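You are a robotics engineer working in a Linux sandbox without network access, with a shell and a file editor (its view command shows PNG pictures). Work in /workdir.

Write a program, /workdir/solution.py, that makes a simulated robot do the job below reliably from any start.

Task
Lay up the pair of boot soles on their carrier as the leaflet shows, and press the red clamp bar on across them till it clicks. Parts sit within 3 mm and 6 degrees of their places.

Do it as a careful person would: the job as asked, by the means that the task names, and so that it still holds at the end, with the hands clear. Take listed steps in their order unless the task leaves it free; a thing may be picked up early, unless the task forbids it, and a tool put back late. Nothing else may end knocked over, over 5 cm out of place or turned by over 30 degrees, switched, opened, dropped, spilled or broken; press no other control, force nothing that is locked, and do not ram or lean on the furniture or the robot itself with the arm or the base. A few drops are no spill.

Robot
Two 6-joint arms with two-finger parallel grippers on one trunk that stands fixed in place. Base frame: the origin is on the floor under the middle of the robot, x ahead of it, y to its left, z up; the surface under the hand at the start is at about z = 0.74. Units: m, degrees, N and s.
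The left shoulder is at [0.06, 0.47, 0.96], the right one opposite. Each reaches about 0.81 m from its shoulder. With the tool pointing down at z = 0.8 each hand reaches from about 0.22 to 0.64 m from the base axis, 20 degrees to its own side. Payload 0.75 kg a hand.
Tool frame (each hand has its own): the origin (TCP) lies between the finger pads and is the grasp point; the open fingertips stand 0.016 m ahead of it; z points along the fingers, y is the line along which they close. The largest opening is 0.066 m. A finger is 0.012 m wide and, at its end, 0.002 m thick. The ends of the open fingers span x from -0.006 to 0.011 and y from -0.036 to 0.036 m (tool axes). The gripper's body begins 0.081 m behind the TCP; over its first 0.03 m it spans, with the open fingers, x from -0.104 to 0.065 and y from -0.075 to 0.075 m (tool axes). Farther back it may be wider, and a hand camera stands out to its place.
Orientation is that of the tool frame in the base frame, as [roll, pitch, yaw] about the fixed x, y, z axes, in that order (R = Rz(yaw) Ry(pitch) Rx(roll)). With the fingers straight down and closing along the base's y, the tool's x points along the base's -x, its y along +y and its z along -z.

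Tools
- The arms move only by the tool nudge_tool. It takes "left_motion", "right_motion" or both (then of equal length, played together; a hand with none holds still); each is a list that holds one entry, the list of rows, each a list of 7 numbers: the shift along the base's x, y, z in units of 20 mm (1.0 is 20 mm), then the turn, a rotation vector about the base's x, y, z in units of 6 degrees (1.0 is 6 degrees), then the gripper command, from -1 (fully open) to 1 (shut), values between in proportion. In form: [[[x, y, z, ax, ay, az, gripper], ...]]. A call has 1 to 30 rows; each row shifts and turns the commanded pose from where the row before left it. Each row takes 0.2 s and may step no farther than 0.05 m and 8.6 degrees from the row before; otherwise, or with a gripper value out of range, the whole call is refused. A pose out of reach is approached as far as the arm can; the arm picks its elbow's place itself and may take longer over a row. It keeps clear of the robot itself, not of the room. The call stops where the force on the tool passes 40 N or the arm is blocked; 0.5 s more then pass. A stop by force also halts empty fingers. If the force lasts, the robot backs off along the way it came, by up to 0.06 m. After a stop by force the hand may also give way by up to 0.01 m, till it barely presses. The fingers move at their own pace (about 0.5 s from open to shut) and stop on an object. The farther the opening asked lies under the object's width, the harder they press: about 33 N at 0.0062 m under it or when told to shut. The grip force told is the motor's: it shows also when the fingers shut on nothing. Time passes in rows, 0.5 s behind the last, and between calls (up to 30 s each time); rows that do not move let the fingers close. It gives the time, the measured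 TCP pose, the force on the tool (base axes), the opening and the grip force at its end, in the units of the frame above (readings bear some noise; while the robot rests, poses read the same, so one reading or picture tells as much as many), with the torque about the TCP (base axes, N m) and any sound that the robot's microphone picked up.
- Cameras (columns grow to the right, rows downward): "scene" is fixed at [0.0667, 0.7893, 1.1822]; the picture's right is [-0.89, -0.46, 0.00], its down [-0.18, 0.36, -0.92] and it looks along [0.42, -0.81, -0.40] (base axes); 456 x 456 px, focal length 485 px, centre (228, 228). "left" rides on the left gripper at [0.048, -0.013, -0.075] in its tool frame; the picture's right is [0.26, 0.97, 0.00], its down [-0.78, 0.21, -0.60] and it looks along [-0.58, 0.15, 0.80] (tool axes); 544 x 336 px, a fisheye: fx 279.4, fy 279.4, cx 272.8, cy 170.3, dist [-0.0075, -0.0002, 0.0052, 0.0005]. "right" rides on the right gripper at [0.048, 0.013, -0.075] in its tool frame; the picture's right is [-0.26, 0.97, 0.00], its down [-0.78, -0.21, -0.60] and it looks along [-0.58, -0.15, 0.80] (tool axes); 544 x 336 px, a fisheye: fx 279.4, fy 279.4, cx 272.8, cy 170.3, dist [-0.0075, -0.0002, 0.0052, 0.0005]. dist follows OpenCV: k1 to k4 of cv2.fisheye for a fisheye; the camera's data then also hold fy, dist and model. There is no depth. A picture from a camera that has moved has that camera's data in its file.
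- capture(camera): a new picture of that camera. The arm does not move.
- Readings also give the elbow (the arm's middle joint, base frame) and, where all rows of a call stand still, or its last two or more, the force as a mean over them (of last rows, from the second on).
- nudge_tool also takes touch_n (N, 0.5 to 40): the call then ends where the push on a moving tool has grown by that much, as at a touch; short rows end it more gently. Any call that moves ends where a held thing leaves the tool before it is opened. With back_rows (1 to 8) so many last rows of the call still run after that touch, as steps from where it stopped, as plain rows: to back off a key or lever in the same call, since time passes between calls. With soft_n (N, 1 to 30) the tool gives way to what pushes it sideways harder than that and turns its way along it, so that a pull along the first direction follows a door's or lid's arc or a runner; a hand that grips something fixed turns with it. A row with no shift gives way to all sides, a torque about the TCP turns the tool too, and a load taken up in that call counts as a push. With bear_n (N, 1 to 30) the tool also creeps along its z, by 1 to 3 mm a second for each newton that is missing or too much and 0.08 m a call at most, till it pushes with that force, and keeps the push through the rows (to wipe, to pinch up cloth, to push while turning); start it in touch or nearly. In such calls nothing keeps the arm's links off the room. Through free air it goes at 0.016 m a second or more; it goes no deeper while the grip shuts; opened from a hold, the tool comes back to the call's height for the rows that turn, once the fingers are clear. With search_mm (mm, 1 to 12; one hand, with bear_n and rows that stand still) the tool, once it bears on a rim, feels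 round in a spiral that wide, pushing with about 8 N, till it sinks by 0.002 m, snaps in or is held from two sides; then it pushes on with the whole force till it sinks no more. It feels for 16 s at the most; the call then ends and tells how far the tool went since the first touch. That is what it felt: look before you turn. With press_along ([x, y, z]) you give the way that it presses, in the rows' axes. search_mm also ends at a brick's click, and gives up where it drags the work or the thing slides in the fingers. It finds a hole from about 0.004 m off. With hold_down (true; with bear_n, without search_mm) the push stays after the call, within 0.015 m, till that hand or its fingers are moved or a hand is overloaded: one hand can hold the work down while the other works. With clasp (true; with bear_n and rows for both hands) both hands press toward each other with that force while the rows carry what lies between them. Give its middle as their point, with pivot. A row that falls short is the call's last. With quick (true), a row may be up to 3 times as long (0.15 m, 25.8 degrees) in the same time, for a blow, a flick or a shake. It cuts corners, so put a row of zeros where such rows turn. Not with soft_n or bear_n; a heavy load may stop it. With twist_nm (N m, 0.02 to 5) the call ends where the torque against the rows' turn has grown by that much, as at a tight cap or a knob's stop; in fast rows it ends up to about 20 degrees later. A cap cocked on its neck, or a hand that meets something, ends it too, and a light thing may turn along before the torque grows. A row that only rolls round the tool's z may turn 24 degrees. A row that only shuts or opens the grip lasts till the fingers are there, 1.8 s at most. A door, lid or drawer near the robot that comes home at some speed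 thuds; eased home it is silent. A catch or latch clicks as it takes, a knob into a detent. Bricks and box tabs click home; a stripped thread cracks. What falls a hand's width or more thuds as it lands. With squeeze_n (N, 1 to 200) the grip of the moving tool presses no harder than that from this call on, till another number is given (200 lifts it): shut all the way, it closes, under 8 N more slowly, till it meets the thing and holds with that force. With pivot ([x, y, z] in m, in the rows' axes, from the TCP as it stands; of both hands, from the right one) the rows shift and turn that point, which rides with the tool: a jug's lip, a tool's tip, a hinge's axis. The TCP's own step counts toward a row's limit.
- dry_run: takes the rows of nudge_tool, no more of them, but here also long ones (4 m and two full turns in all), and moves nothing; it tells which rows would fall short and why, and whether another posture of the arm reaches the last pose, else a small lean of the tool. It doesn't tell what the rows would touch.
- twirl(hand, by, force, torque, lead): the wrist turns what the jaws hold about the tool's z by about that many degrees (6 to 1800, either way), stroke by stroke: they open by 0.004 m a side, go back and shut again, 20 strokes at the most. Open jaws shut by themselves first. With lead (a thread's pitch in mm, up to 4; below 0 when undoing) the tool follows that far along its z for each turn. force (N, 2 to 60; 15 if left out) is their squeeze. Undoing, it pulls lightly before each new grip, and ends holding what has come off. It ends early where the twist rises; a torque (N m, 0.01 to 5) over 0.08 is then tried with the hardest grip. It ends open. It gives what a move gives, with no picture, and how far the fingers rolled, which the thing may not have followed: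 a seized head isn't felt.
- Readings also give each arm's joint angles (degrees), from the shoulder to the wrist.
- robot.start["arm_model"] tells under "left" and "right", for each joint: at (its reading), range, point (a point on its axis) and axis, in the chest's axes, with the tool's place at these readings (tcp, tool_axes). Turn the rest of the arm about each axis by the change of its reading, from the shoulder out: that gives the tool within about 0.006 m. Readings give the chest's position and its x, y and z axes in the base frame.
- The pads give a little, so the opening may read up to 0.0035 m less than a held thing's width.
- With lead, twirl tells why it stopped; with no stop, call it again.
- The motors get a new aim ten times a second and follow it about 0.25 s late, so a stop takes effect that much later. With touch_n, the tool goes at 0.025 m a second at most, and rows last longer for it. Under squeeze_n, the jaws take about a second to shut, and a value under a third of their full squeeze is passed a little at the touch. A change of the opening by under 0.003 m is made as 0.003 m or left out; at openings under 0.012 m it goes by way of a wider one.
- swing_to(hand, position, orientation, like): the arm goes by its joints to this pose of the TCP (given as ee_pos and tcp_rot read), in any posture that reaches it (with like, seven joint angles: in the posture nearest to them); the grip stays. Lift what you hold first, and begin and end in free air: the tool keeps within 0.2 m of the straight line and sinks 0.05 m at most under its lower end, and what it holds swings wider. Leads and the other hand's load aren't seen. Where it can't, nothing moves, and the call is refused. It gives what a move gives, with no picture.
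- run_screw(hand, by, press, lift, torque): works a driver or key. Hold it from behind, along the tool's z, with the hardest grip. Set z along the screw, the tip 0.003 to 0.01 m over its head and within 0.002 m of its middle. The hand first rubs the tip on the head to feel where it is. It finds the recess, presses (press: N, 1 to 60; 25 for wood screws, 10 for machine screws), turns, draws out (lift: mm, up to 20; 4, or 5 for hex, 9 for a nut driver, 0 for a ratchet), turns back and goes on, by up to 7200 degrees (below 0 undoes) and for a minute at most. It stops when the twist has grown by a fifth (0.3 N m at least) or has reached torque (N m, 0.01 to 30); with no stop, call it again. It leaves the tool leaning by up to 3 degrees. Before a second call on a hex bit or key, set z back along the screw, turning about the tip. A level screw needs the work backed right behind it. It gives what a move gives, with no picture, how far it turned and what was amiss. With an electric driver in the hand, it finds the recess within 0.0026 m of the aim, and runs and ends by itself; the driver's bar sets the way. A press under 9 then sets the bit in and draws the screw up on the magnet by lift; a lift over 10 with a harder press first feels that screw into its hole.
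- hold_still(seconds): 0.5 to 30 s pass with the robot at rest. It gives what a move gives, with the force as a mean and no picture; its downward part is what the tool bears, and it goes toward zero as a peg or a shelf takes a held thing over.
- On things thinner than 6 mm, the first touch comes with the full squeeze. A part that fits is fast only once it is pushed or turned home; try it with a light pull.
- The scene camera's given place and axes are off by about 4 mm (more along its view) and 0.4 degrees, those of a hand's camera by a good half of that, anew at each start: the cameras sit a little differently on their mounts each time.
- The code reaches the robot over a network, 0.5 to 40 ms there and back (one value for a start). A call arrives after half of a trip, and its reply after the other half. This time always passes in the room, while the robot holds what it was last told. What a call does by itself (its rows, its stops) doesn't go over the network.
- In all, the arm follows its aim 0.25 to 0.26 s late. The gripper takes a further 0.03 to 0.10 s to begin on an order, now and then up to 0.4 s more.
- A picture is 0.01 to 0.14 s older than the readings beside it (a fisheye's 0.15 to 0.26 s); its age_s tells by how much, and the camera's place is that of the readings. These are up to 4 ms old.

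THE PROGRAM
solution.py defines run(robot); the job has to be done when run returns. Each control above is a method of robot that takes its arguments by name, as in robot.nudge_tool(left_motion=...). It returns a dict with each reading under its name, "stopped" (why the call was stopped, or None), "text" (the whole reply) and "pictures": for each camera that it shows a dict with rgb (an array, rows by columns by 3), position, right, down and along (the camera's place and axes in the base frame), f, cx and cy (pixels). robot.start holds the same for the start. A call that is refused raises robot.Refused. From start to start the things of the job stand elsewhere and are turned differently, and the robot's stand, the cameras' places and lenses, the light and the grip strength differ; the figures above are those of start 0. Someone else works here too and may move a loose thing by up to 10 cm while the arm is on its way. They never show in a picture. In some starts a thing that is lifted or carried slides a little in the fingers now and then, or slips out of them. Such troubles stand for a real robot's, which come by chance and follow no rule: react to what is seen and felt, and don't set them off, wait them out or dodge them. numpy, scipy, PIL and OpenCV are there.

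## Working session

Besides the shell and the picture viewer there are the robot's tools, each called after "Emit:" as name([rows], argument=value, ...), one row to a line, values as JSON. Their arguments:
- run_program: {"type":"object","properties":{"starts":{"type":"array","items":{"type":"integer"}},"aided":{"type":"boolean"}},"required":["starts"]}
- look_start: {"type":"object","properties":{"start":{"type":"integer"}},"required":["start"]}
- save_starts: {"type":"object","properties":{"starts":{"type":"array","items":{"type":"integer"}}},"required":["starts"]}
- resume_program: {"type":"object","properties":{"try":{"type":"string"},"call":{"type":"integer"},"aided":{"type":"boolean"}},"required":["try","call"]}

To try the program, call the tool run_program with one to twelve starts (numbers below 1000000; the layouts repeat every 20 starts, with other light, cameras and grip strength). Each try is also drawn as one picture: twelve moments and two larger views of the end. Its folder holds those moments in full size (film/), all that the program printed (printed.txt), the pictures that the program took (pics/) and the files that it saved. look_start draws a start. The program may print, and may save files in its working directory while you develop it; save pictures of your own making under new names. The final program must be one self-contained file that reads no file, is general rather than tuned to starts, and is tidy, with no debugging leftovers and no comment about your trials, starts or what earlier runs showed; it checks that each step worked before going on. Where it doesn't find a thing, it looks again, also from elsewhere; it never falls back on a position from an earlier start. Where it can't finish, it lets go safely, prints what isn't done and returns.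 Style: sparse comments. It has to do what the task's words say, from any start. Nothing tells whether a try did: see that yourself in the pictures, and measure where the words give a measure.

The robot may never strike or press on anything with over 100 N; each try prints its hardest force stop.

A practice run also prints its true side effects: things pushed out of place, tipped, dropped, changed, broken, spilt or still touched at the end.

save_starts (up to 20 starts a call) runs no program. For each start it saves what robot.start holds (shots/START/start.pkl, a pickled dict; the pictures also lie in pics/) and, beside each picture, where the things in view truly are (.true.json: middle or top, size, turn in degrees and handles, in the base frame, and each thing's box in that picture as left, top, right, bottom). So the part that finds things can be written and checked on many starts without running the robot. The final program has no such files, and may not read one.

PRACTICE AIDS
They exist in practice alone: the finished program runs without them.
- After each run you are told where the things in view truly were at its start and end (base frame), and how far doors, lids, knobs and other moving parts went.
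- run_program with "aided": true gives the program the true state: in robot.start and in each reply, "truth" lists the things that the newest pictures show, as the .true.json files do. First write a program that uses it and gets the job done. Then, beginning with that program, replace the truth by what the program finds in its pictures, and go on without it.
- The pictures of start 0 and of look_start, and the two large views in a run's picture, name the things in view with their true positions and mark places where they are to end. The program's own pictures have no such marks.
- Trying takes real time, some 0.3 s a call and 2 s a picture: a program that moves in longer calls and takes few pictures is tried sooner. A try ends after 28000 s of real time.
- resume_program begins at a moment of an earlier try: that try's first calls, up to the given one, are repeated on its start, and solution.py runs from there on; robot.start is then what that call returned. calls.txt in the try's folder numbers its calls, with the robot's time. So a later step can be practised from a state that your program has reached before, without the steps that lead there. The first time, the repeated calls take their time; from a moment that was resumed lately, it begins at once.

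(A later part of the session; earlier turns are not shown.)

View /workdir/v/a.png

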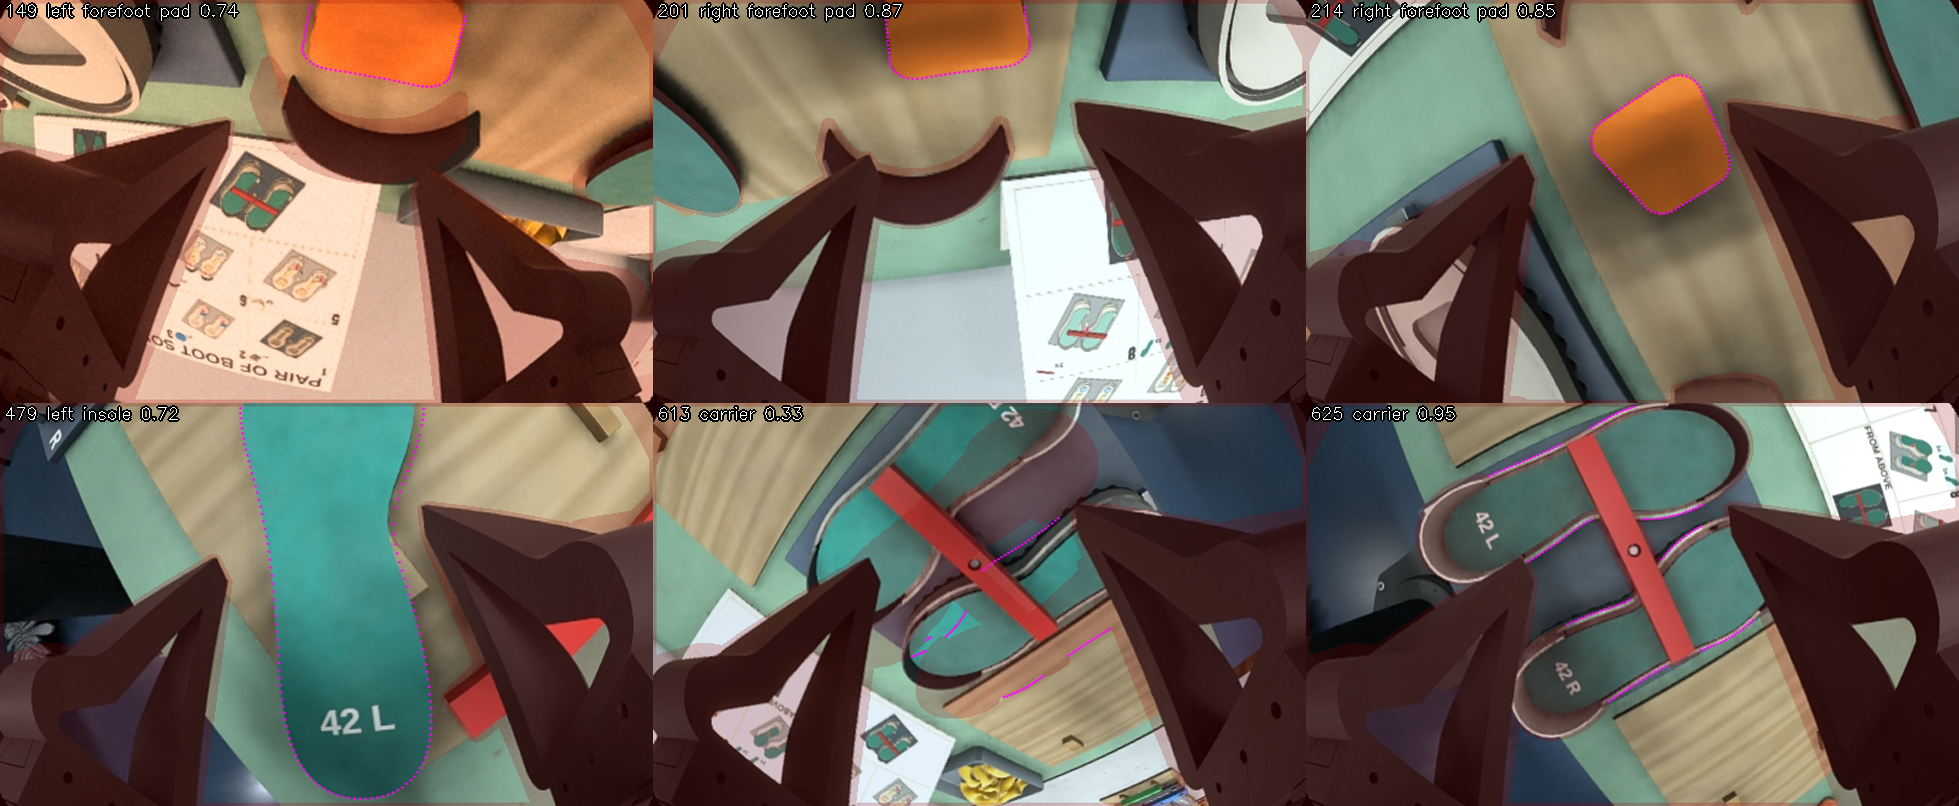

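```bash
cd /workdir && wc -l src/*.py && cat src/a_geom.py src/b_arm.py
```

```text
  139 src/a_geom.py
   94 src/b_arm.py
  226 src/c_shapes.py
  264 src/d_vision.py
   13 src/e_colour.py
  172 src/f_plan.py
  293 src/g_job.py
  312 src/h_lay.py
 1513 total
"""Lay up a pair of boot soles on their carrier and press the clamp bar on. Lengths in mm, angles in degrees."""
import contextlib
import copy

import cv2
import numpy as np
from scipy.interpolate import CubicSpline
from scipy.ndimage import gaussian_filter1d
from scipy.spatial.transform import Rotation

# ---------------------------------------------------------------- geometry


def turn(axis, angle):
    a = np.radians(angle)
    i, j = (axis + 1) % 3, (axis + 2) % 3
    T = np.zeros(np.shape(a) + (4, 4))
    T[..., axis, axis] = T[..., 3, 3] = 1
    T[..., i, i] = T[..., j, j] = np.cos(a)
    T[..., j, i] = np.sin(a)
    T[..., i, j] = -np.sin(a)
    return T


def shift(x=0, y=0, z=0):
    T = np.zeros(np.broadcast(x, y, z).shape + (4, 4)) + np.eye(4)
    T[..., 0, 3], T[..., 1, 3], T[..., 2, 3] = x, y, z
    return T


def level(x, y, z, yaw):
    return shift(x, y, z) @ turn(2, yaw)


def pose(R, p):
    T = shift(*p)
    T[:3, :3] = R
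    return T


def inv(T):
    return np.linalg.inv(T)


def apply(T, X):
    return np.asarray(X) @ np.swapaxes(T[..., :3, :3], -1, -2) + (T[..., None, :3, 3] if T.ndim > 2 else T[:3, 3])


def twist(d):
    return pose(Rotation.from_rotvec(d[3:], degrees=True).as_matrix(), d[:3])


def gap_between(A, B):
    """Shift and rotation vector that take B to A, in the common frame."""
    return np.r_[A[:3, 3] - B[:3, 3], Rotation.from_matrix(A[:3, :3] @ B[:3, :3].T).as_rotvec(degrees=True)]


def heading(T):
    return np.degrees(np.arctan2(T[..., 1, 0], T[..., 0, 0]))


def tilt(T):
    return np.degrees(np.arccos(np.clip(T[..., 2, 2], -1, 1)))


def levelled(T, point):
    return level(*apply(T, point), heading(T)) @ shift(*-point)


def wrap(a, period=360):
    return (a + period / 2) % period - period / 2


def norm(v):
    return np.linalg.norm(v, axis=-1)


def unit(v):
    return v / (norm(v)[..., None] + 1e-12)


# ---------------------------------------------------------------- kinematics

SIDE = {'left': 1, 'right': -1}
UPPER, KINK, FORE, HAND = 305.85, 11.227, 300.0, 199.8
DOWN = turn(1, 180)


def shoulder(hand):
    return np.array([60, 470 * SIDE[hand], 960.0])


def links(hand, q):
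    """Frames at the six joints, then the tool's."""
    q = np.moveaxis(np.asarray(q, float), -1, 0)
    F = [shift(*shoulder(hand)) @ turn(2, q[0])]
    F.append(F[-1] @ turn(1, q[1] + KINK))
    F.append(F[-1] @ shift(z=UPPER) @ turn(1, q[2] - KINK))
    F.append(F[-1] @ shift(z=FORE) @ turn(2, q[3]))
    F.append(F[-1] @ turn(1, q[4]))
    F.append(F[-1] @ turn(2, q[5]))
    return F + [F[-1] @ shift(z=HAND)]


def fk(hand, q):
    return links(hand, q)[-1]


def ik(hand, T, straightest=1.0):
    """Joint angles, and by how much the wrist falls short with the elbow no straighter than given."""
    W = T[..., :3, 3] - HAND * T[..., :3, 2] - shoulder(hand)
    waist = np.degrees(np.arctan2(W[..., 1], W[..., 0]))
    longest = np.sqrt(UPPER ** 2 + FORE ** 2 + 2 * UPPER * FORE * np.cos(np.radians(straightest)))
    bend = np.arccos((np.minimum(norm(W), longest) ** 2 - UPPER ** 2 - FORE ** 2) / (2 * UPPER * FORE))
    upper = np.degrees(np.arctan2(norm(W[..., :2]), W[..., 2]) - np.arctan2(FORE * np.sin(bend), UPPER + FORE * np.cos(bend)))
    M = turn(1, -upper - np.degrees(bend)) @ turn(2, -waist) @ T
    wrist = np.degrees([np.arctan2(M[..., 1, 2], M[..., 0, 2]), np.arccos(np.clip(M[..., 2, 2], -1, 1)), np.arctan2(M[..., 2, 1], -M[..., 2, 0])])
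    return np.stack([waist, upper - KINK, np.degrees(bend) + KINK, *wrist], -1), np.maximum(norm(W) - longest, 0)


def joint_axes(F):
    return np.array([f[:3, k] for f, k in zip(F, (2, 1, 1, 2, 1, 2))]), np.array([f[:3, 3] for f in F[:6]])


def jacobian(hand, q, point=(0, 0, 0)):
    """Shift of a point of the tool and turn of the tool for one degree of each joint."""
    F = links(hand, q)
    axes, origins = joint_axes(F)
    return np.vstack([np.radians(np.cross(axes, apply(F[-1], point) - origins)).T, axes.T])


def gravity(hand, q):
    """Torque of the arm's own weight at each joint, N m."""
    F = links(hand, q)
    axes, origins = joint_axes(F)
    torque = np.zeros(6)
    for mass, link, centre in ((0.79, 1, (0, 0, 208)), (0.85, 2, (0, 0, 186)), (0.9, 5, (-12, 0, 75))):
        torque[:link + 1] += (np.cross(apply(F[link], centre) - origins, [0, 0, -9.81e-3 * mass]) * axes).sum(1)[:link + 1]
    return torque


# ---------------------------------------------------------------- one soft arm


class Trouble(Exception):
    pass


class Arm:
    """Drives one arm in read joint angles, allowing for the sag and the friction of its joints."""
    SAG = np.array([0, -0.1, 0.35, 0, 0.05, 0]), np.array([0, 0.165, 0, 1.2, 0.3, -2.0])
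    BAND = np.array([0.12, 0.5, 0.28, 0.14, 0.17, 0.22]), np.array([0, 0.072, 0, 0, 0, 0])

    def __init__(self, robot, hand):
        self.robot, self.hand = robot, hand
        self.grip, self.trim, self.heard = -1.0, np.zeros(6), ''
        self.read(robot.start)
        self.aim, self.astray = self.q.copy(), True

    def read(self, reply):
        h = self.hand
        self.reply = reply
        self.heard += str(reply.get('heard') or '')
        self.opening = reply[h + '_finger_gap'] * 1000
        self.force = np.array(reply[h + '_force'])
        T = pose(Rotation.from_euler('xyz', reply[h + '_tcp_rot'], degrees=True).as_matrix(), np.array(reply[h + '_ee_pos']) * 1000)
        q = np.array(reply[h + '_joint angles'])[[0, 1, 3, 4, 5, 6]] * np.where([1, 0, 0, 1, 0, 1], -SIDE[h], 1)
        weight = np.r_[[1 / 0.08 ** 2] * 3, [1 / 0.04 ** 2] * 3]
        J = jacobian(h, q)
        self.q = q + np.linalg.solve(J.T * weight @ J + np.eye(6) / 0.04 ** 2, J.T * weight @ gap_between(T, fk(h, q)))

    def sync(self, q):
        """An absolute move, after which the commanded pose is known."""
        aim = q - self.spring(q)[0]
        T = fk(self.hand, aim)
        angles = Rotation.from_matrix(T[:3, :3]).as_euler('xyz', degrees=True)
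        self.read(self.robot.swing_to(hand=self.hand, position=(T[:3, 3] / 1000).tolist(), orientation=angles.tolist()))
        self.aim, self.astray = aim, False

    def withdraw(self):
        self.nudge([[0, 0, 0.7, 0, 0, 0, self.grip]] * 5)
        self.sync(ik(self.hand, fk(self.hand, self.q), 25)[0].clip(-170, 170))

    def spring(self, q):
        torque = gravity(self.hand, q)
        return self.SAG[0] + self.SAG[1] * torque + self.trim, self.BAND[0] + self.BAND[1] * abs(torque)

    def send(self, aims, **options):
        rows = []
        for aim in aims:
            start, count = self.aim, 0
            while True:
                count += 1
                T = fk(self.hand, np.linspace(start, aim, count + 1))
                steps = np.array([gap_between(b, a) for a, b in zip(T, T[1:])])
                if norm(steps[:, :3]).max() < 48 and norm(steps[:, 3:]).max() < 8.4:
                    break
            rows += [[*(d / [20, 20, 20, 6, 6, 6]).tolist(), float(self.grip)] for d in steps]
            self.aim = np.array(aim)
        for k in range(0, len(rows), 30):
            self.nudge(rows[k:k + 30], **options)
            if self.reply['stopped']:
                self.astray = True
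                raise Trouble(f"the {self.hand} arm stopped: {self.reply['stopped']}")

    def nudge(self, rows, **options):
        self.read(self.robot.nudge_tool(**{self.hand + '_motion': [rows]}, **options))

    def follow(self, path, free):
        """Run through joint angles, one row each; then take the tension out so that the arm does not creep. Free moves show the sag."""
        path = np.vstack([self.q, path])
        aims, way = [], np.zeros(6)
        for a, b in zip(path, path[1:]):
            sag, band = self.spring(a)
            new = np.where(abs(b - a) > 0.02, np.sign(b - a), way)
            if not aims or new[1] != way[1]:
                aims.append(a - sag + 0.8 * band * new)
            way = new
            sag, band = self.spring(b)
            aims.append(b - sag + band * way)
        self.send(aims + [aims[-1]] * 2 + [path[-1] - sag])
        if free:
            self.trim += 0.25 * (self.q - path[-1]).clip(-0.5, 0.5) * (np.ptp(path, axis=0) > 1)

    def rest(self):
        self.send([self.q - self.spring(self.q)[0]])

        self.grip = float(np.clip(1 - opening / 33, -1, 1))

    def jaws(self, opening):
        self.set_grip(opening)
        self.send([self.aim] * 2)
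```

```bash
cd /workdir && cat src/h_lay.py
```

```text
# ---------------------------------------------------------------- the job


class Job(Bench):
    shaken = clicked = False
    reviewed = None

    def plan(self, part, *options):
        return plan(part, self.cal.carrier(), self.desk, self.relief(part), *options)

    def approach(self, part):
        """Choose hand and grasp, and measure the part anew from just over it."""
        for _ in range(4):
            if part.pose is None:
                self.find(part)
            cost, hand, grasp, _, _ = self.plan(part)
            note('plan', None, None, None, None, (part.name, hand, round(cost, 1), round(np.degrees(np.arctan2(grasp[2, 0], -grasp[2, 2])))))  #dbg
            if np.isinf(cost):
                self.find(part)
                continue
            self.use(hand)
            before = part.pose
            self.arms[hand].set_grip(66)
            self.travel(hand, ik(hand, shift(z=45) @ before @ grasp)[0])
            fit = self.refine(part, [self.look(hand)], before, 8)
            if fit.worth < 0.5:
                self.find(part)
                continue
            part.pose = fit.T @ turn(2, (heading(before) - heading(fit.T)) * (len(part.turns) > 2))
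            if tilt(part.pose) < 3.5:
                part.pose = levelled(part.pose, part.shape.centre)
            if norm(gap_between(part.pose @ grasp, before @ grasp)[:3]) < 12:
                return hand, grasp
        raise Trouble(f'there is no way to take the {part.name}')

    def pick(self, part, hand, grasp):
        arm, goal, tip = self.arms[hand], part.pose @ grasp, shift(*FINGERTIP)
        arm.jaws(part.opening)
        self.line(hand, part.pose @ shift(z=part.shape.centre[2] * 2 + 12 - apply(grasp, FINGERTIP)[2]) @ grasp, goal, free=True)
        high = (self.tool(hand) @ tip - goal @ tip)[2, 3]
        if abs(high) > 1.4 and part.width > 5:
            self.line(hand, shift(z=9) @ goal, shift(z=-0.6 * np.clip(high, -3, 3)) @ goal)
        note('at', None, None, None, None, gap_between(self.tool(hand) @ tip, goal @ tip))  #dbg
        off = gap_between(inv(goal @ tip) @ self.tool(hand) @ tip, np.eye(4))
        arm.jaws(0)
        note('shut', None, None, None, None, (arm.opening, arm.reply[hand + '_gripper_force']))  #dbg
        if not max(0.7 * part.width - 4, 0.5) < arm.opening < part.width + 6:
            self.let_go(hand, part.opening)
            raise Trouble(f'the fingers missed the {part.name}')
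        self.hold = Hold(part, arm, grasp @ shift(off[0], 0, off[2]))
        self.line(hand, shift(z=25) @ self.tool(hand), free=True)
        self.look(hand)

    def lower(self, goal, final):
        """Set the held part down at a pose in the carrier's frame, trying anew while it lands on the brink of its seat.

        Tells whether it may be let go there."""
        hand, part = self.hold.hand, self.hold.part
        middle, aim, relief = shift(*part.shape.centre[:2]), np.zeros(3), self.relief(part)
        tool = lambda carrier, z: carrier @ goal @ middle @ level(*aim[:2], z, aim[2]) @ inv(middle) @ self.hold.grasp
        fingers_touch = -relief.clearance(apply(tool(self.cal.carrier(), 0), hand_points(part.opening)), 2)
        depth, sink = (part.depth, 2) if final and part.depth else (0, np.clip(fingers_touch, -0.5, 3))
        hover = max(depth + 10, 6 - relief.clearance(apply(self.cal.carrier() @ goal, part.shape.points), 6))
        self.travel(hand, ik(hand, tool(self.cal.carrier(), hover))[0])
        for attempt in range(8):
            if attempt:
                self.line(hand, shift(z=max(depth + 10 - foot[:, 2].min(), 8)) @ self.tool(hand))
            view = self.look(hand)
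            now = inv(view.carrier @ goal) @ part.pose
            if len(part.turns) > 2:
                goal = goal @ turn(2, heading(now))
            self.line(hand, tool(view.carrier, max(now[2, 3] - 3, depth + 5)), tool(view.carrier, sink))
            self.cal.loosen(0.5)
            before, view = view, self.look(hand)
            if final and before.lost and view.lost:
                raise Trouble('the carrier is not seen where it was')
            now = inv(view.carrier @ goal) @ part.pose
            miss = np.r_[(inv(middle) @ now @ middle)[:2, 3], heading(now)]
            foot, ways = apply(now, self.hold.shape.foot), circle(1, 24).T
            overhang = ((foot[:, :2] @ ways).max(0) - (part.shape.foot[:, :2] @ ways).max(0)).max()
            note('poke', None, None, None, None, np.r_[miss, overhang, foot[:, 2].min(), foot[:, 2].max(), self.arms[hand].force[2]])  #dbg
            down = foot[:, 2].max() < depth - 1.2 if depth else foot[:, 2].mean() < sink + 5
            if not final or down and overhang < part.play + 0.12 * attempt:
                return True
            wish = 0.7 * circle(1, 5)[attempt % 5] * (attempt > 2) * bool(depth)
            aim += 0.7 * (np.r_[wish, 0] - miss.clip(-2, 2))
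        return part.width > 5 or foot[:, 2].max() < 7.5

    def let_go(self, hand, opening):
        self.arms[hand].rest()
        self.arms[hand].jaws(opening)
        self.hold = None
        self.line(hand, shift(z=45) @ self.tool(hand), free=True)
        self.arms[hand].jaws(66)
        self.cal.loosen(1)

    def put(self):
        """Take the held part to its place or to a station; tells whether it was left at its place."""
        hand, part = self.hold.hand, self.hold.part
        for aside in (False, True):
            cost, _, _, goal, final = self.plan(part, (hand, self.hold.grasp), aside)
            note('put', None, None, None, None, (round(cost, 1), final))  #dbg
            if np.isfinite(cost) and self.lower(inv(self.cal.carrier()) @ goal, final):
                self.let_go(hand, part.opening)
                if aside and not final:
                    raise Trouble(f'the {part.name} does not go in')
                return final
        raise Trouble(f'there is no way to put the {part.name} down')

    def judge(self, part, views):
        """Measure whether a part sits in its place."""
        carrier = self.cal.carrier()
        for view in views:
            view.T, view.carrier = carrier @ inv(view.carrier) @ view.T, carrier
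        places, middle = part.places(carrier), shift(*part.shape.centre)
        place = places[abs(wrap(heading(places) - heading(part.pose))).argmin()]
        fit = self.refine(part, views, place, 2)
        miss = gap_between(fit.T @ middle, place @ middle)
        note('inspect', None, None, None, None, np.r_[miss, fit.worth])  #dbg
        highest = {'clamp bar': 6, 'insole': 5, 'toe guard': 2.6}.get(part.kind, 1.9)
        square = len(part.turns) > 2 or abs(miss[5]) < 4.5
        part.seated = bool(fit.worth > 0.5 and norm(miss[:2]) < 2.3 and miss[2] < highest and tilt(fit.T) < 3.5 and square)
        part.pose = fit.T
        return fit

    def inspect(self, hand, part):
        views = [self.look(hand)]
        for _ in range(2):
            views.append(self.another_view(hand, apply(part.pose, part.shape.centre), 190, views))
            fit = self.judge(part, [view for view in views if view.located] or views)
            if part.seated:
                return
        if fit.worth <= 0.5:
            self.find(part)

    def lay(self, part):
        for _ in range(5):
            if part.seated:
                return
            hand, grasp = self.approach(part)
            try:
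                self.pick(part, hand, grasp)
                if self.put():
                    self.inspect(hand, part)
                    if not part.seated:
                        raise Trouble(f'the {part.name} does not sit in its place')
            except Trouble:
                part.shun(grasp)
                raise
        if not part.seated:
            raise Trouble(f'the {part.name} cannot be brought to its place')

    def review(self):
        """Look over both soles for parts that have been knocked out of place since."""
        for hand in sorted(SIDE, key=lambda hand: hand != self.busy):
            self.use(hand)
            side, views = SIDE[hand], []
            for x in (-50, 50, 0):
                views.append(self.another_view(hand, apply(self.cal.carrier(), [x, 65 * side, FLOOR]), 240, views))
            for part in self.parts:
                if part.seated and part.side == side:
                    shown = np.array([[len(covered(view, part.shape, part.colour, part.pose, mask)) for mask in (view.without(self.known(part)), view.free)]
                                      for view in views]).sum(0)
                    if shown[0] > 0.5 * shown[1]:
                        self.judge(part, views)
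                    if not part.seated:
                        self.inspect(hand, part)

    def reach(self, spots, opening):
        """Bring a hand over the handiest of some spots on the carrier. Gives the hand and the tool's pose at that spot."""
        k, yaw, lean = (a.ravel() for a in np.meshgrid(range(len(spots)), np.arange(0, 360, 15), np.arange(-40, 41, 5)))
        tools = level(*np.array(spots)[k].T, yaw) @ shift(z=5 * abs(np.sin(np.radians(lean)))) @ turn(1, lean) @ DOWN @ shift(*-FINGERTIP)
        costs = np.array([awkwardness(hand, self.cal.carrier() @ shift(z=2) @ tools, opening, self.relief()) + (lean / 20) ** 2 for hand in SIDE])
        side, k = np.unravel_index(costs.argmin(), costs.shape)
        hand = list(SIDE)[side]
        note('reach', None, None, None, None, (hand, costs.min(), yaw[k], lean[k]))  #dbg
        if np.isinf(costs.min()):
            raise Trouble('the middle of the carrier is out of reach')
        self.use(hand)
        self.arms[hand].set_grip(opening)
        self.travel(hand, ik(hand, self.cal.carrier() @ shift(z=35) @ tools[k])[0])
        view = self.look(hand)
        if view.lost:
            raise Trouble('the carrier is not seen where it was')
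        return hand, view.carrier @ tools[k]

    def draw_carrier(self):
        """A carrier at the limit of reach is drawn a little nearer by its post."""
        start = self.cal.carrier()
        way = min(self.desk[0, 3] - 490, 36) - (self.desk - start)[0, 3]
        if way < 18:
            return
        hand, tool = self.reach([(0, 0, POST - 12)], 36)
        self.line(hand, tool, free=True)
        self.arms[hand].jaws(0)
        note('post', None, None, None, None, (way, self.arms[hand].opening))  #dbg
        if self.arms[hand].opening > 12:
            self.line(hand, shift(-way) @ self.tool(hand))
            self.cal.loosen(5, shift(*(self.tool(hand) - tool)[:2, 3]) @ start)
        self.let_go(hand, 36)
        self.regain_carrier(hand)
        if (start - self.cal.carrier())[0, 3] < way / 2:
            raise Trouble('the carrier has not come along')

    def press(self):
        """Push down beside the pin, harder and harder, till the click."""
        top = -self.relief().clearance(apply(self.cal.carrier(), [[0, 10, 0]]))
        hand, tool = self.reach([(0, y, top) for y in (-11, 11)], 0)
        arm = self.arms[hand]
        self.line(hand, shift(z=1) @ tool)
        way = unit(np.r_[0.3 * unit(shoulder(hand)[:2] - tool[:2, 3]), -1])
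        arm.heard, arm.astray = '', True
        for force, rows in [(15, 4), (25, 5), (30, 8)] + [(None, 2)] * 4:
            if force:
                arm.nudge([[0, 0, 0, 0, 0, 0, 1]] * rows, bear_n=force, press_along=way.tolist())
            else:
                arm.nudge([[*(0.1 * way).tolist(), 0, 0, 0, 1]] * rows)
            note('pressed', None, None, None, None, (force, arm.force, gap_between(self.tool(hand) @ shift(*FINGERTIP), tool @ shift(*FINGERTIP))[:3], arm.heard))  #dbg
            self.clicked = 'snap' in arm.heard or 'click' in arm.heard
            if self.clicked or arm.reply['stopped']:
                break
        arm.withdraw()
        arm.jaws(66)
        self.regain_carrier(hand)
        self.inspect(hand, self.parts[-1])
        if not self.clicked:
            raise Trouble('the clamp bar has not clicked')

    def free_hands(self):
        """Back off from any stop, and put what is held back where it was taken. Gives that part."""
        hold = self.hold
        if hold:
            hold.part.pose = self.tool(hold.hand) @ inv(hold.grasp)
        for arm in self.arms.values():
            if arm.astray:
                arm.withdraw()
        if hold and self.arms[hold.hand].opening > 0.5:
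            self.travel(hold.hand, ik(hold.hand, shift(z=20) @ hold.origin @ hold.grasp)[0])
            self.line(hold.hand, shift(z=1.5) @ hold.origin @ hold.grasp)
            hold.part.pose = hold.origin
            self.let_go(hold.hand, hold.part.opening)
        self.hold = None
        return hold and hold.part

    def recover(self):
        dropped, before = self.free_hands(), self.cal.carrier()
        self.arms[self.busy].set_grip(66)
        if dropped:
            self.reviewed = None
            self.find(dropped)
        if any(self.cal.x):
            self.regain_carrier(self.busy)
        carrier = self.cal.carrier()
        for part in self.known():
            if not part.seated and (part is dropped or norm((carrier - before)[:2, 3]) > 3):
                if norm(apply(part.pose, part.shape.centre) - apply(carrier @ part.place, part.shape.centre)) < 5:
                    self.inspect(self.busy, part)
        self.shaken = False

    def persist(self, tries, step, *arguments):
        for tries_left in reversed(range(tries)):
            try:
                if self.shaken:
                    self.recover()
                return step(*arguments)
            except (Trouble, self.robot.Refused) as trouble:
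                note('TROUBLE', None, None, None, None, trouble)  #dbg
                self.shaken = True
                if not tries_left:
                    raise

    def advance(self):
        """Do the first thing that is still to do. The soles are looked over before the insoles and the bar go on."""
        part = next((part for part in self.parts if not part.seated), None)
        if self.clicked:
            return
        if part is None:
            self.press()
        elif part.kind in ('insole', 'clamp bar') and self.reviewed != part.kind:
            self.review()
            self.reviewed = part.kind
        else:
            self.lay(part)

    def work(self):
        for hand, side in SIDE.items():
            self.arms[hand].sync(ik(hand, shift(360, 420 * side, 1000) @ DOWN)[0])
        for hand in SIDE:
            self.persist(3, self.survey, hand)
        for part in self.parts:
            if part.pose is None:
                self.persist(3, self.find, part)
        with contextlib.suppress(Trouble):
            self.persist(2, self.draw_carrier)
        for _ in range(40):
            self.persist(8, self.advance)
        self.use(None)


def run(robot):
    job = Job(robot)
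    try:
        job.work()
    except (Trouble, robot.Refused) as trouble:
        print(f'Stopped: {trouble}.')
        with contextlib.suppress(Trouble, robot.Refused):
            job.free_hands()
            job.use(None)
    undone = [f'lay the {part.name}' for part in job.parts if not part.seated] + ['press the clamp bar on'] * (not job.clicked)
    print('Not done: ' + ', '.join(undone) if undone else 'Both soles are laid up and the clamp bar has clicked.')
```

```bash
cd /workdir && cat src/g_job.py
```

```text
# ---------------------------------------------------------------- looking and moving


def gaze(hand, target, distance, spin):
    """Joint angles that point the hand's camera at a target from above."""
    away, eye = target - shoulder(hand), mount(hand)[:3, 3]
    for lean in range(0, 50, 10):
        R = (turn(2, np.degrees(np.arctan2(away[1], away[0]))) @ turn(1, -lean) @ turn(2, spin * SIDE[hand]) @ DOWN)[:3, :3]
        q, short = ik(hand, pose(R, target - R @ (eye + distance * unit(FINGERTIP - eye))), 25)
        if short < 15:
            break
    return q


# span and spread of the search for a part in the fingers: as it was taken, and after it has slid
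HOLD_SPREADS = {'round': (([4, 0, 2, 0, 0, 8], [2.5, 0.7, 1, 1.2, 0.8, 4]), ([12, 0, 12, 0, 0, 4], [8, 1, 8, 1.5, 1.2, 3])),
                'long': (([4, 0, 2, 0, 0, 8], [2.5, 0.7, 1, 1.2, 1.5, 4]), ([12, 0, 12, 0, 12, 4], [8, 1, 8, 1.5, 7.5, 3])),
                'heel counter': (([0, 0, 2, 0, 0, 10], [1.2, 0.7, 1, 1.2, 1.5, 6]), ([0, 0, 12, 0, 12, 12], [2, 0.8, 8, 1.2, 8, 10])),
                'toe guard': (([0, 0, 4, 0, 4, 10], [1.5, 0.8, 2, 1.2, 2.5, 6]), ([0, 0, 12, 0, 12, 12], [2, 0.8, 8, 1.2, 8, 10]))}


class Hold:
    """A part in a hand. The grasp is the tool's pose in the part's frame."""

    def __init__(self, part, arm, grasp):
        self.part, self.hand, self.origin = part, arm.hand, part.pose
        self.grasp = self.anchor = grasp
        self.share = 0
        across, pinch = unit(grasp[:3, 1] * [1, 1, 0]), apply(grasp, [1.5, 0, 13])
        self.shape = part.shape.squashed(across, arm.opening + 1.2) if part.kind == 'forefoot pad' else part.shape
        self.hub = inv(grasp) @ level(*part.shape.hub(pinch), heading(grasp @ turn(2, 90)) - 90)


class Bench:
    """Both arms, and what is known of the carrier and the parts."""

    def __init__(self, robot):
        self.robot = robot
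        self.arms = {hand: Arm(robot, hand) for hand in SIDE}
        self.cal = Calibration()
        self.white = {hand: np.ones(3) for hand in SIDE}
        self.parts = [Part(kind, side) for kind in PLACES for side in (1, -1)] + [Part('clamp bar', 0)]
        self.hold = self.busy = None
        self.desk = np.eye(4)

    def known(self, but=None):
        for part in self.parts:
            if part.seated:
                part.pose = self.cal.carrier() @ part.place
        return [part for part in self.parts if part.pose is not None and part is not but]

    def relief(self, but=None):
        ground = BOARD if but is None or self.hold else min(apply(but.pose, but.shape.points)[:, 2].min(), BOARD)
        return Relief(fixtures(self.cal.carrier(), self.desk) + [p for part in self.known(but) for p in patches(part.shape.cells, part.pose)], ground)

    def holds(self, hand):
        return self.hold if self.hold and self.hold.hand == hand else None

    def tool(self, hand):
        return self.cal.tool(hand, self.arms[hand].q)

    def run_through(self, hand, poses, free=True):
        path = np.unwrap(np.vstack([self.arms[hand].q, ik(hand, np.array(poses), 6)[0]]), period=360, axis=0)[1:]
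        path[:, 5] = path[:, 5].clip(-172, 172)
        self.arms[hand].follow([self.cal.reading(hand, q) for q in path], free)

    def line(self, hand, *corners, free=False):
        """Straight from pose to pose, in short rows."""
        poses = [self.tool(hand) @ shift(*FINGERTIP)]
        for corner in corners:
            start = poses[-1]
            d = gap_between(corner @ shift(*FINGERTIP), start)
            for s in np.linspace(0, 1, int(norm(d[:3]) / 9 + norm(d[3:]) / 3) + 3)[1:]:
                s = s * (2 - s)
                poses.append(pose(twist(d * s)[:3, :3] @ start[:3, :3], start[:3, 3] + d[:3] * s))
        self.run_through(hand, np.array(poses[1:]) @ shift(*-FINGERTIP), free)

    def travel(self, hand, goal, room=14):
        """Straight up, across no higher than need be, and straight down to the goal's joint angles."""
        arm = self.arms[hand]
        start = ik(hand, self.tool(hand))[0]
        start += 360 * np.round((arm.q - start) / 360)
        count = int(max(norm((goal - start)[3:]) / 7.5, abs(goal - start)[:3].max() / 4, norm((fk(hand, goal) - fk(hand, start))[:3, 3]) / 22)) + 6
        s = np.cumsum(np.minimum(np.minimum(np.arange(count), np.arange(count, 0, -1)), 4))[:, None]
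        s = s / s[-1]
        T = fk(hand, start + (goal - start) * s)
        points = hand_points(max(arm.opening, 33 * (1 - arm.grip)))
        hold = self.holds(hand)
        if hold:
            points = np.vstack([points, apply(inv(hold.grasp), hold.shape.points)])
            up = T[:, :3, :3] @ hold.grasp[2, :3]
            upright = Rotation.from_rotvec(np.cross(up, unit(up[0] + (up[-1] - up[0]) * s))).as_matrix()
            T = T @ shift(z=-HAND)
            T[:, :3, :3] = upright @ T[:, :3, :3]
            T = T @ shift(z=HAND)
        rise = np.maximum(room - self.relief(hold and hold.part).clearance(apply(T, points), 10), 0)
        rise = (rise - 4 * np.maximum(abs(np.arange(count) - np.arange(count)[:, None]) - 1, 0)).max(1).clip(0)
        steps = lambda height: height * (1 - np.cos(np.linspace(0, np.pi, int(height / 11) + 3)[1:-1])) / 2 if height > 1 else np.zeros(0)
        down = np.r_[steps(rise[-1])[::-1], 0] if rise[-1] > 0 else np.zeros(0)
        self.run_through(hand, [*shift(z=steps(rise[0])) @ T[0], *shift(z=rise) @ T, *shift(z=down) @ T[-1]])

    def picture(self, hand):
        view = View(self.robot.capture(camera=hand)['pictures'][hand], self.arms[hand], self.white[hand])
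        view.T = self.cal.camera(view)
        view.hide_fingers(self.cal.tool(hand, view.q))
        return view

    def look(self, hand):
        """A picture, which also updates the pose of the held part and of the carrier."""
        view = self.picture(hand)
        if self.holds(hand):
            self.check_hold(view)
        self.locate(view, 8)
        if self.holds(hand):
            self.hold.part.pose = self.cal.tool(hand, view.q) @ inv(self.hold.grasp)
        return view

    def locate(self, view, span):
        free, carrier = view.without(self.known()), self.cal.carrier()
        view.carrier, view.located, view.lost = carrier, False, False
        if len(outline(view, CARRIER, carrier, free)[0]) > 120:
            fit = lock([view], CARRIER, 'light', carrier, [span, span, 0, 0, 0, span / 4], [10, 10, 4, 2, 2, 3], free=[free])
            note('carrier', view, fit, CARRIER, free, gap_between(fit.T @ shift(*CARRIER.centre), carrier @ shift(*CARRIER.centre)))  #dbg
            view.located, view.lost = fit.share > 0.6, fit.share <= 0.6
            if view.located:
                self.cal.update(view, fit)

    def check_hold(self, view):
        """Measure how the part lies in the fingers. Its outline tells little of its depth, so that stays as it was unless the part has slid."""
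        hold, tool = self.hold, self.cal.tool(view.hand, view.q)
        part, hub, anchor = hold.part, tool @ hold.hub, tool @ inv(hold.anchor)
        wall, pitch = isinstance(part.shape, Wall), 0.4 if part.kind in ('heel cushion', 'forefoot pad') else 2.5
        shape = hold.shape.sunk(6) if wall and hold.share else hold.shape
        near, wide = HOLD_SPREADS.get(part.kind, HOLD_SPREADS['long' if pitch > 1 else 'round'])
        if hold.share:
            fit = Fit([view], shape, part.colour, tool @ inv(hold.grasp), [0.6, 0.3, 0.3, 0.4, pitch, 0.6], anchor, hub)
        else:
            fit = lock([view], shape, part.colour, anchor, *near, hub, tries=6)
        note('held', view, fit, shape, view.free, gap_between(inv(hub) @ fit.T @ inv(anchor) @ hub, np.eye(4)))  #dbg
        if fit.share < 0.85:
            starts = [(anchor, wide)] + [(shift(*-drop * anchor[:3, 2]) @ anchor, near) for drop in (3.5, 7)]
            slid = max((lock([view], shape, part.colour, T, *room, hub, tries=4) for T, room in starts), key=lambda fit: fit.share)
            note('held wide', view, slid, shape, view.free, gap_between(inv(hub) @ slid.T @ inv(anchor) @ hub, np.eye(4)))  #dbg
            if slid.share > max(fit.share + 0.07, 0.62):
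                fit, hold.share = slid, 0
        if fit.share < (0.3 if hold.share else 0.5):
            raise Trouble(f'the {part.name} is not seen in the hand')
        part.pose, hold.grasp = fit.T, inv(fit.T) @ tool
        if not hold.share:
            hold.anchor, hold.share = hold.grasp, fit.share

    def view_of(self, hand, x, y, distance, spin):
        """Look at a spot given in the carrier's frame."""
        self.travel(hand, gaze(hand, apply(self.cal.carrier(), [x, y, 770]), distance, spin), 40)
        return self.look(hand)

    def another_view(self, hand, target, distance, views):
        """Look at a point from a direction unlike those of earlier views."""
        q = np.array([gaze(hand, target, distance, spin) for spin in range(-180, 180, 20)])
        tools = fk(hand, q)
        sight = unit((tools @ mount(hand))[:, :3, 3] - target)
        cost = np.minimum(strain(hand, tools), 5) + abs(q - self.arms[hand].q).max(1) / 150 + ramp(sight[:, 2], 0.8, 0.5)
        for view in views:
            cost += 3 * ramp(sight @ unit(view.T[:3, 3] - target), 0.8, 1)
        self.travel(hand, q[cost.argmin()], 25)
        return self.look(hand)

    def use(self, hand):
        if self.busy not in (None, hand):
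            self.park(self.busy)
        self.busy = hand

    def park(self, hand):
        self.arms[hand].set_grip(66)
        self.travel(hand, gaze(hand, apply(self.cal.carrier(), [0, 330 * SIDE[hand], 770]), 330, 90), 25)

    # ------------------------------------------------------------ finding things

    def find_carrier(self, hand):
        for x, y, spin in ((500, 30, 140), (450, 100, 0), (560, -20, -120), (480, 60, 70)):
            q = gaze(hand, np.array([x, y * SIDE[hand], 770]), 330, spin)
            self.travel(hand, q, 40)
            view = self.picture(hand)
            if not self.cal.mounted[hand]:
                view.T = mount(hand)
                fit = lock([view], Fingers(view.opening), 'light', np.eye(4), [4, 4, 4, 0, 0, 0], [3, 3, 3, 0.01, 0.01, 0.01], free=[view.frame])
                note('fingers', view, fit, Fingers(view.opening), view.frame, fit.T[:3, 3])  #dbg
                if fit.share < 0.5:
                    continue
                self.cal.mounts[hand], self.cal.mounted[hand] = inv(fit.T) @ mount(hand), True
                view.T = self.cal.camera(view)
                view.hide_fingers(self.cal.tool(hand, view.q))
            for _, T in search([view], [view.free], CARRIER, 'light', 0, (300, 750, -250, 250), np.arange(-21, 22, 3)):
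                fit = lock([view], CARRIER, 'light', T, [4, 4, 0, 6, 6, 0], [20, 20, 20, 5, 5, 5], tries=6)
                note('found carrier', view, fit, CARRIER, view.free, fit.T[:3, 3])  #dbg
                if fit.share > 0.6:
                    if not any(self.cal.x):
                        self.cal.loosen(40, fit.T)
                        self.desk = self.cal.carrier()
                    self.cal.update(view, fit)
                    sole = sample(view.rgb, view.project(CARRIER.inside, view.carrier))
                    sole = sole[(sole.mean(1) > np.percentile(sole.mean(1), 30)) & (sole.max(1) < 250) | (sole.mean(1) == np.sort(sole.mean(1))[len(sole) // 2])]
                    self.white[hand] = np.median(sole / sole.mean(1)[:, None], 0)
                    return
        raise Trouble('the carrier is not to be seen')

    def regain_carrier(self, hand):
        """Look for the carrier in widening rings about where it was."""
        start, views = self.cal.carrier(), []
        self.cal.loosen(15)
        for _ in range(3):
            views.append(self.another_view(hand, apply(start, CARRIER.centre), 300, views))
            for offset in sorted(box(range(-100, 101, 20), range(-100, 101, 20), 0), key=norm):
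                if views[-1].located:
                    return
                self.cal.loosen(3, shift(*offset) @ start)
                self.locate(views[-1], 12)
            self.cal.loosen(0, start)
        raise Trouble('the carrier is not to be seen')

    def refine(self, part, views, T, span):
        """Fit a part near a pose, whose tilt is kept unless another fits clearly better. One view tells little of a flat part's tilt."""
        sunk = part.depth == 6 and norm(apply(T, part.shape.centre) - apply(self.cal.carrier() @ part.place, part.shape.centre)) < 6
        free, shape = [view.without(self.known(part)) for view in views], part.shape.sunk(FLOOR - T[2, 3]) if sunk else part.shape
        wall = isinstance(shape, Wall)

        def fitted(T, span, rocking):
            fit = lock(views, shape, part.colour, T, [span, span, 0, rocking, rocking, 4], [10, 10, 4, *[10 if rocking else 0.7] * 2, 10], free=free)
            like = np.concatenate([covered(view, shape, part.colour, fit.T, mask) for view, mask in zip(views, free)])
            fit.worth = fit.share * min(like.sum() / (len(like) + 1) * 2, 1) * min(fit.count / 30, 1)
            return fit

        fit = fitted(T, span, 0)
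        if fit.worth < 0.85 and wall or fit.worth < 0.72 and len(views) > 1:
            other, margin = fitted(T, span, min(2 * span, 8)), 0.06 if wall else 0.12
            if tilt(other.T) < 3.5:
                other, margin = fitted(levelled(other.T, shape.centre), 2, 0), 0
            fit = other if other.worth > fit.worth + margin else fit
        note(part.name, views[-1], fit, shape, free[-1], np.r_[gap_between(fit.T @ shift(*part.shape.centre), T @ shift(*part.shape.centre)), fit.worth, tilt(fit.T)])  #dbg
        return fit

    def spot(self, part, views, area, heights):
        """The best fit of a part anywhere in an area of the table."""
        free = [view.without(self.known(part)) for view in views]
        yaws = [0] if len(part.turns) > 2 else np.arange(0, 360 / len(part.turns), 10)
        found = sorted((hit for z in heights for hit in search(views, free, part.shape, part.colour, z, area, yaws)), key=lambda hit: -hit[0])
        fits = [self.refine(part, views, T, 4) for score, T in found[:3] if score > max(0.2, 0.75 * found[0][0])]
        return max(fits, key=lambda fit: fit.worth, default=None)

    def survey(self, hand):
        side = SIDE[hand]
        self.use(hand)
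        self.find_carrier(hand)
        for x, y, distance, spin in ((-40, 60, 230, 0), (30, 50, 220, -80), (40, 60, 200, 110)):
            self.view_of(hand, x, y * side, distance, spin)
        views = [self.view_of(hand, x, y * side, 325, spin) for x, y, spin in ((-70, 260, -100), (0, 330, 0), (60, 280, 100))]
        x, y = self.cal.carrier()[:2, 3]
        area = (x - 205, x + 205, *sorted([y + 140 * side, y + 510 * side]))
        for part in self.parts:
            if part.pose is None and (part.side == side or part.kind in ('insole', 'clamp bar')):
                fit = self.spot(part, views, area, [SPACERS if part.kind == 'insole' else BOARD])
                if fit and fit.worth > 0.65:
                    part.pose = fit.T

    def find(self, part):
        """Look for a part about where it was last seen, then all over the table."""
        middle = apply(self.cal.carrier(), [0, 0, BOARD])
        spots = [middle + [0, y, 0] for y in (290, 0, -290)]
        if part.pose is not None:
            spots.insert(0, np.r_[apply(part.pose, part.shape.centre)[:2], BOARD])
        part.pose, part.seated = None, False
        for spot in spots:
            hand, views = 'left' if spot[1] > 0 else 'right', []
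            self.use(hand)
            self.arms[hand].set_grip(66)
            for _ in range(3):
                views.append(self.another_view(hand, spot, 310, views))
            fit = self.spot(part, views, (spot[0] - 230, spot[0] + 230, spot[1] - 220, spot[1] + 220), (TABLE, BOARD, SPACERS, FLOOR, FLOOR + 10))
            if fit and fit.worth > 0.2:
                spot, views = apply(fit.T, part.shape.centre), []
                for _ in range(2):
                    views.append(self.another_view(hand, spot, 220, views))
                fit = self.refine(part, views, fit.T, 6)
                if fit.worth < 0.7:
                    views.append(self.another_view(hand, spot, 220, views))
                    T = tumble(views, [view.without(self.known(part)) for view in views], part.shape, part.colour, fit.T)
                    fit = max((self.refine(part, views, T, 2) for T in (fit.T, T)), key=lambda fit: fit.worth)
                if fit.worth > 0.5:
                    part.pose = fit.T
                    return
        raise Trouble(f'the {part.name} is not to be seen')
```

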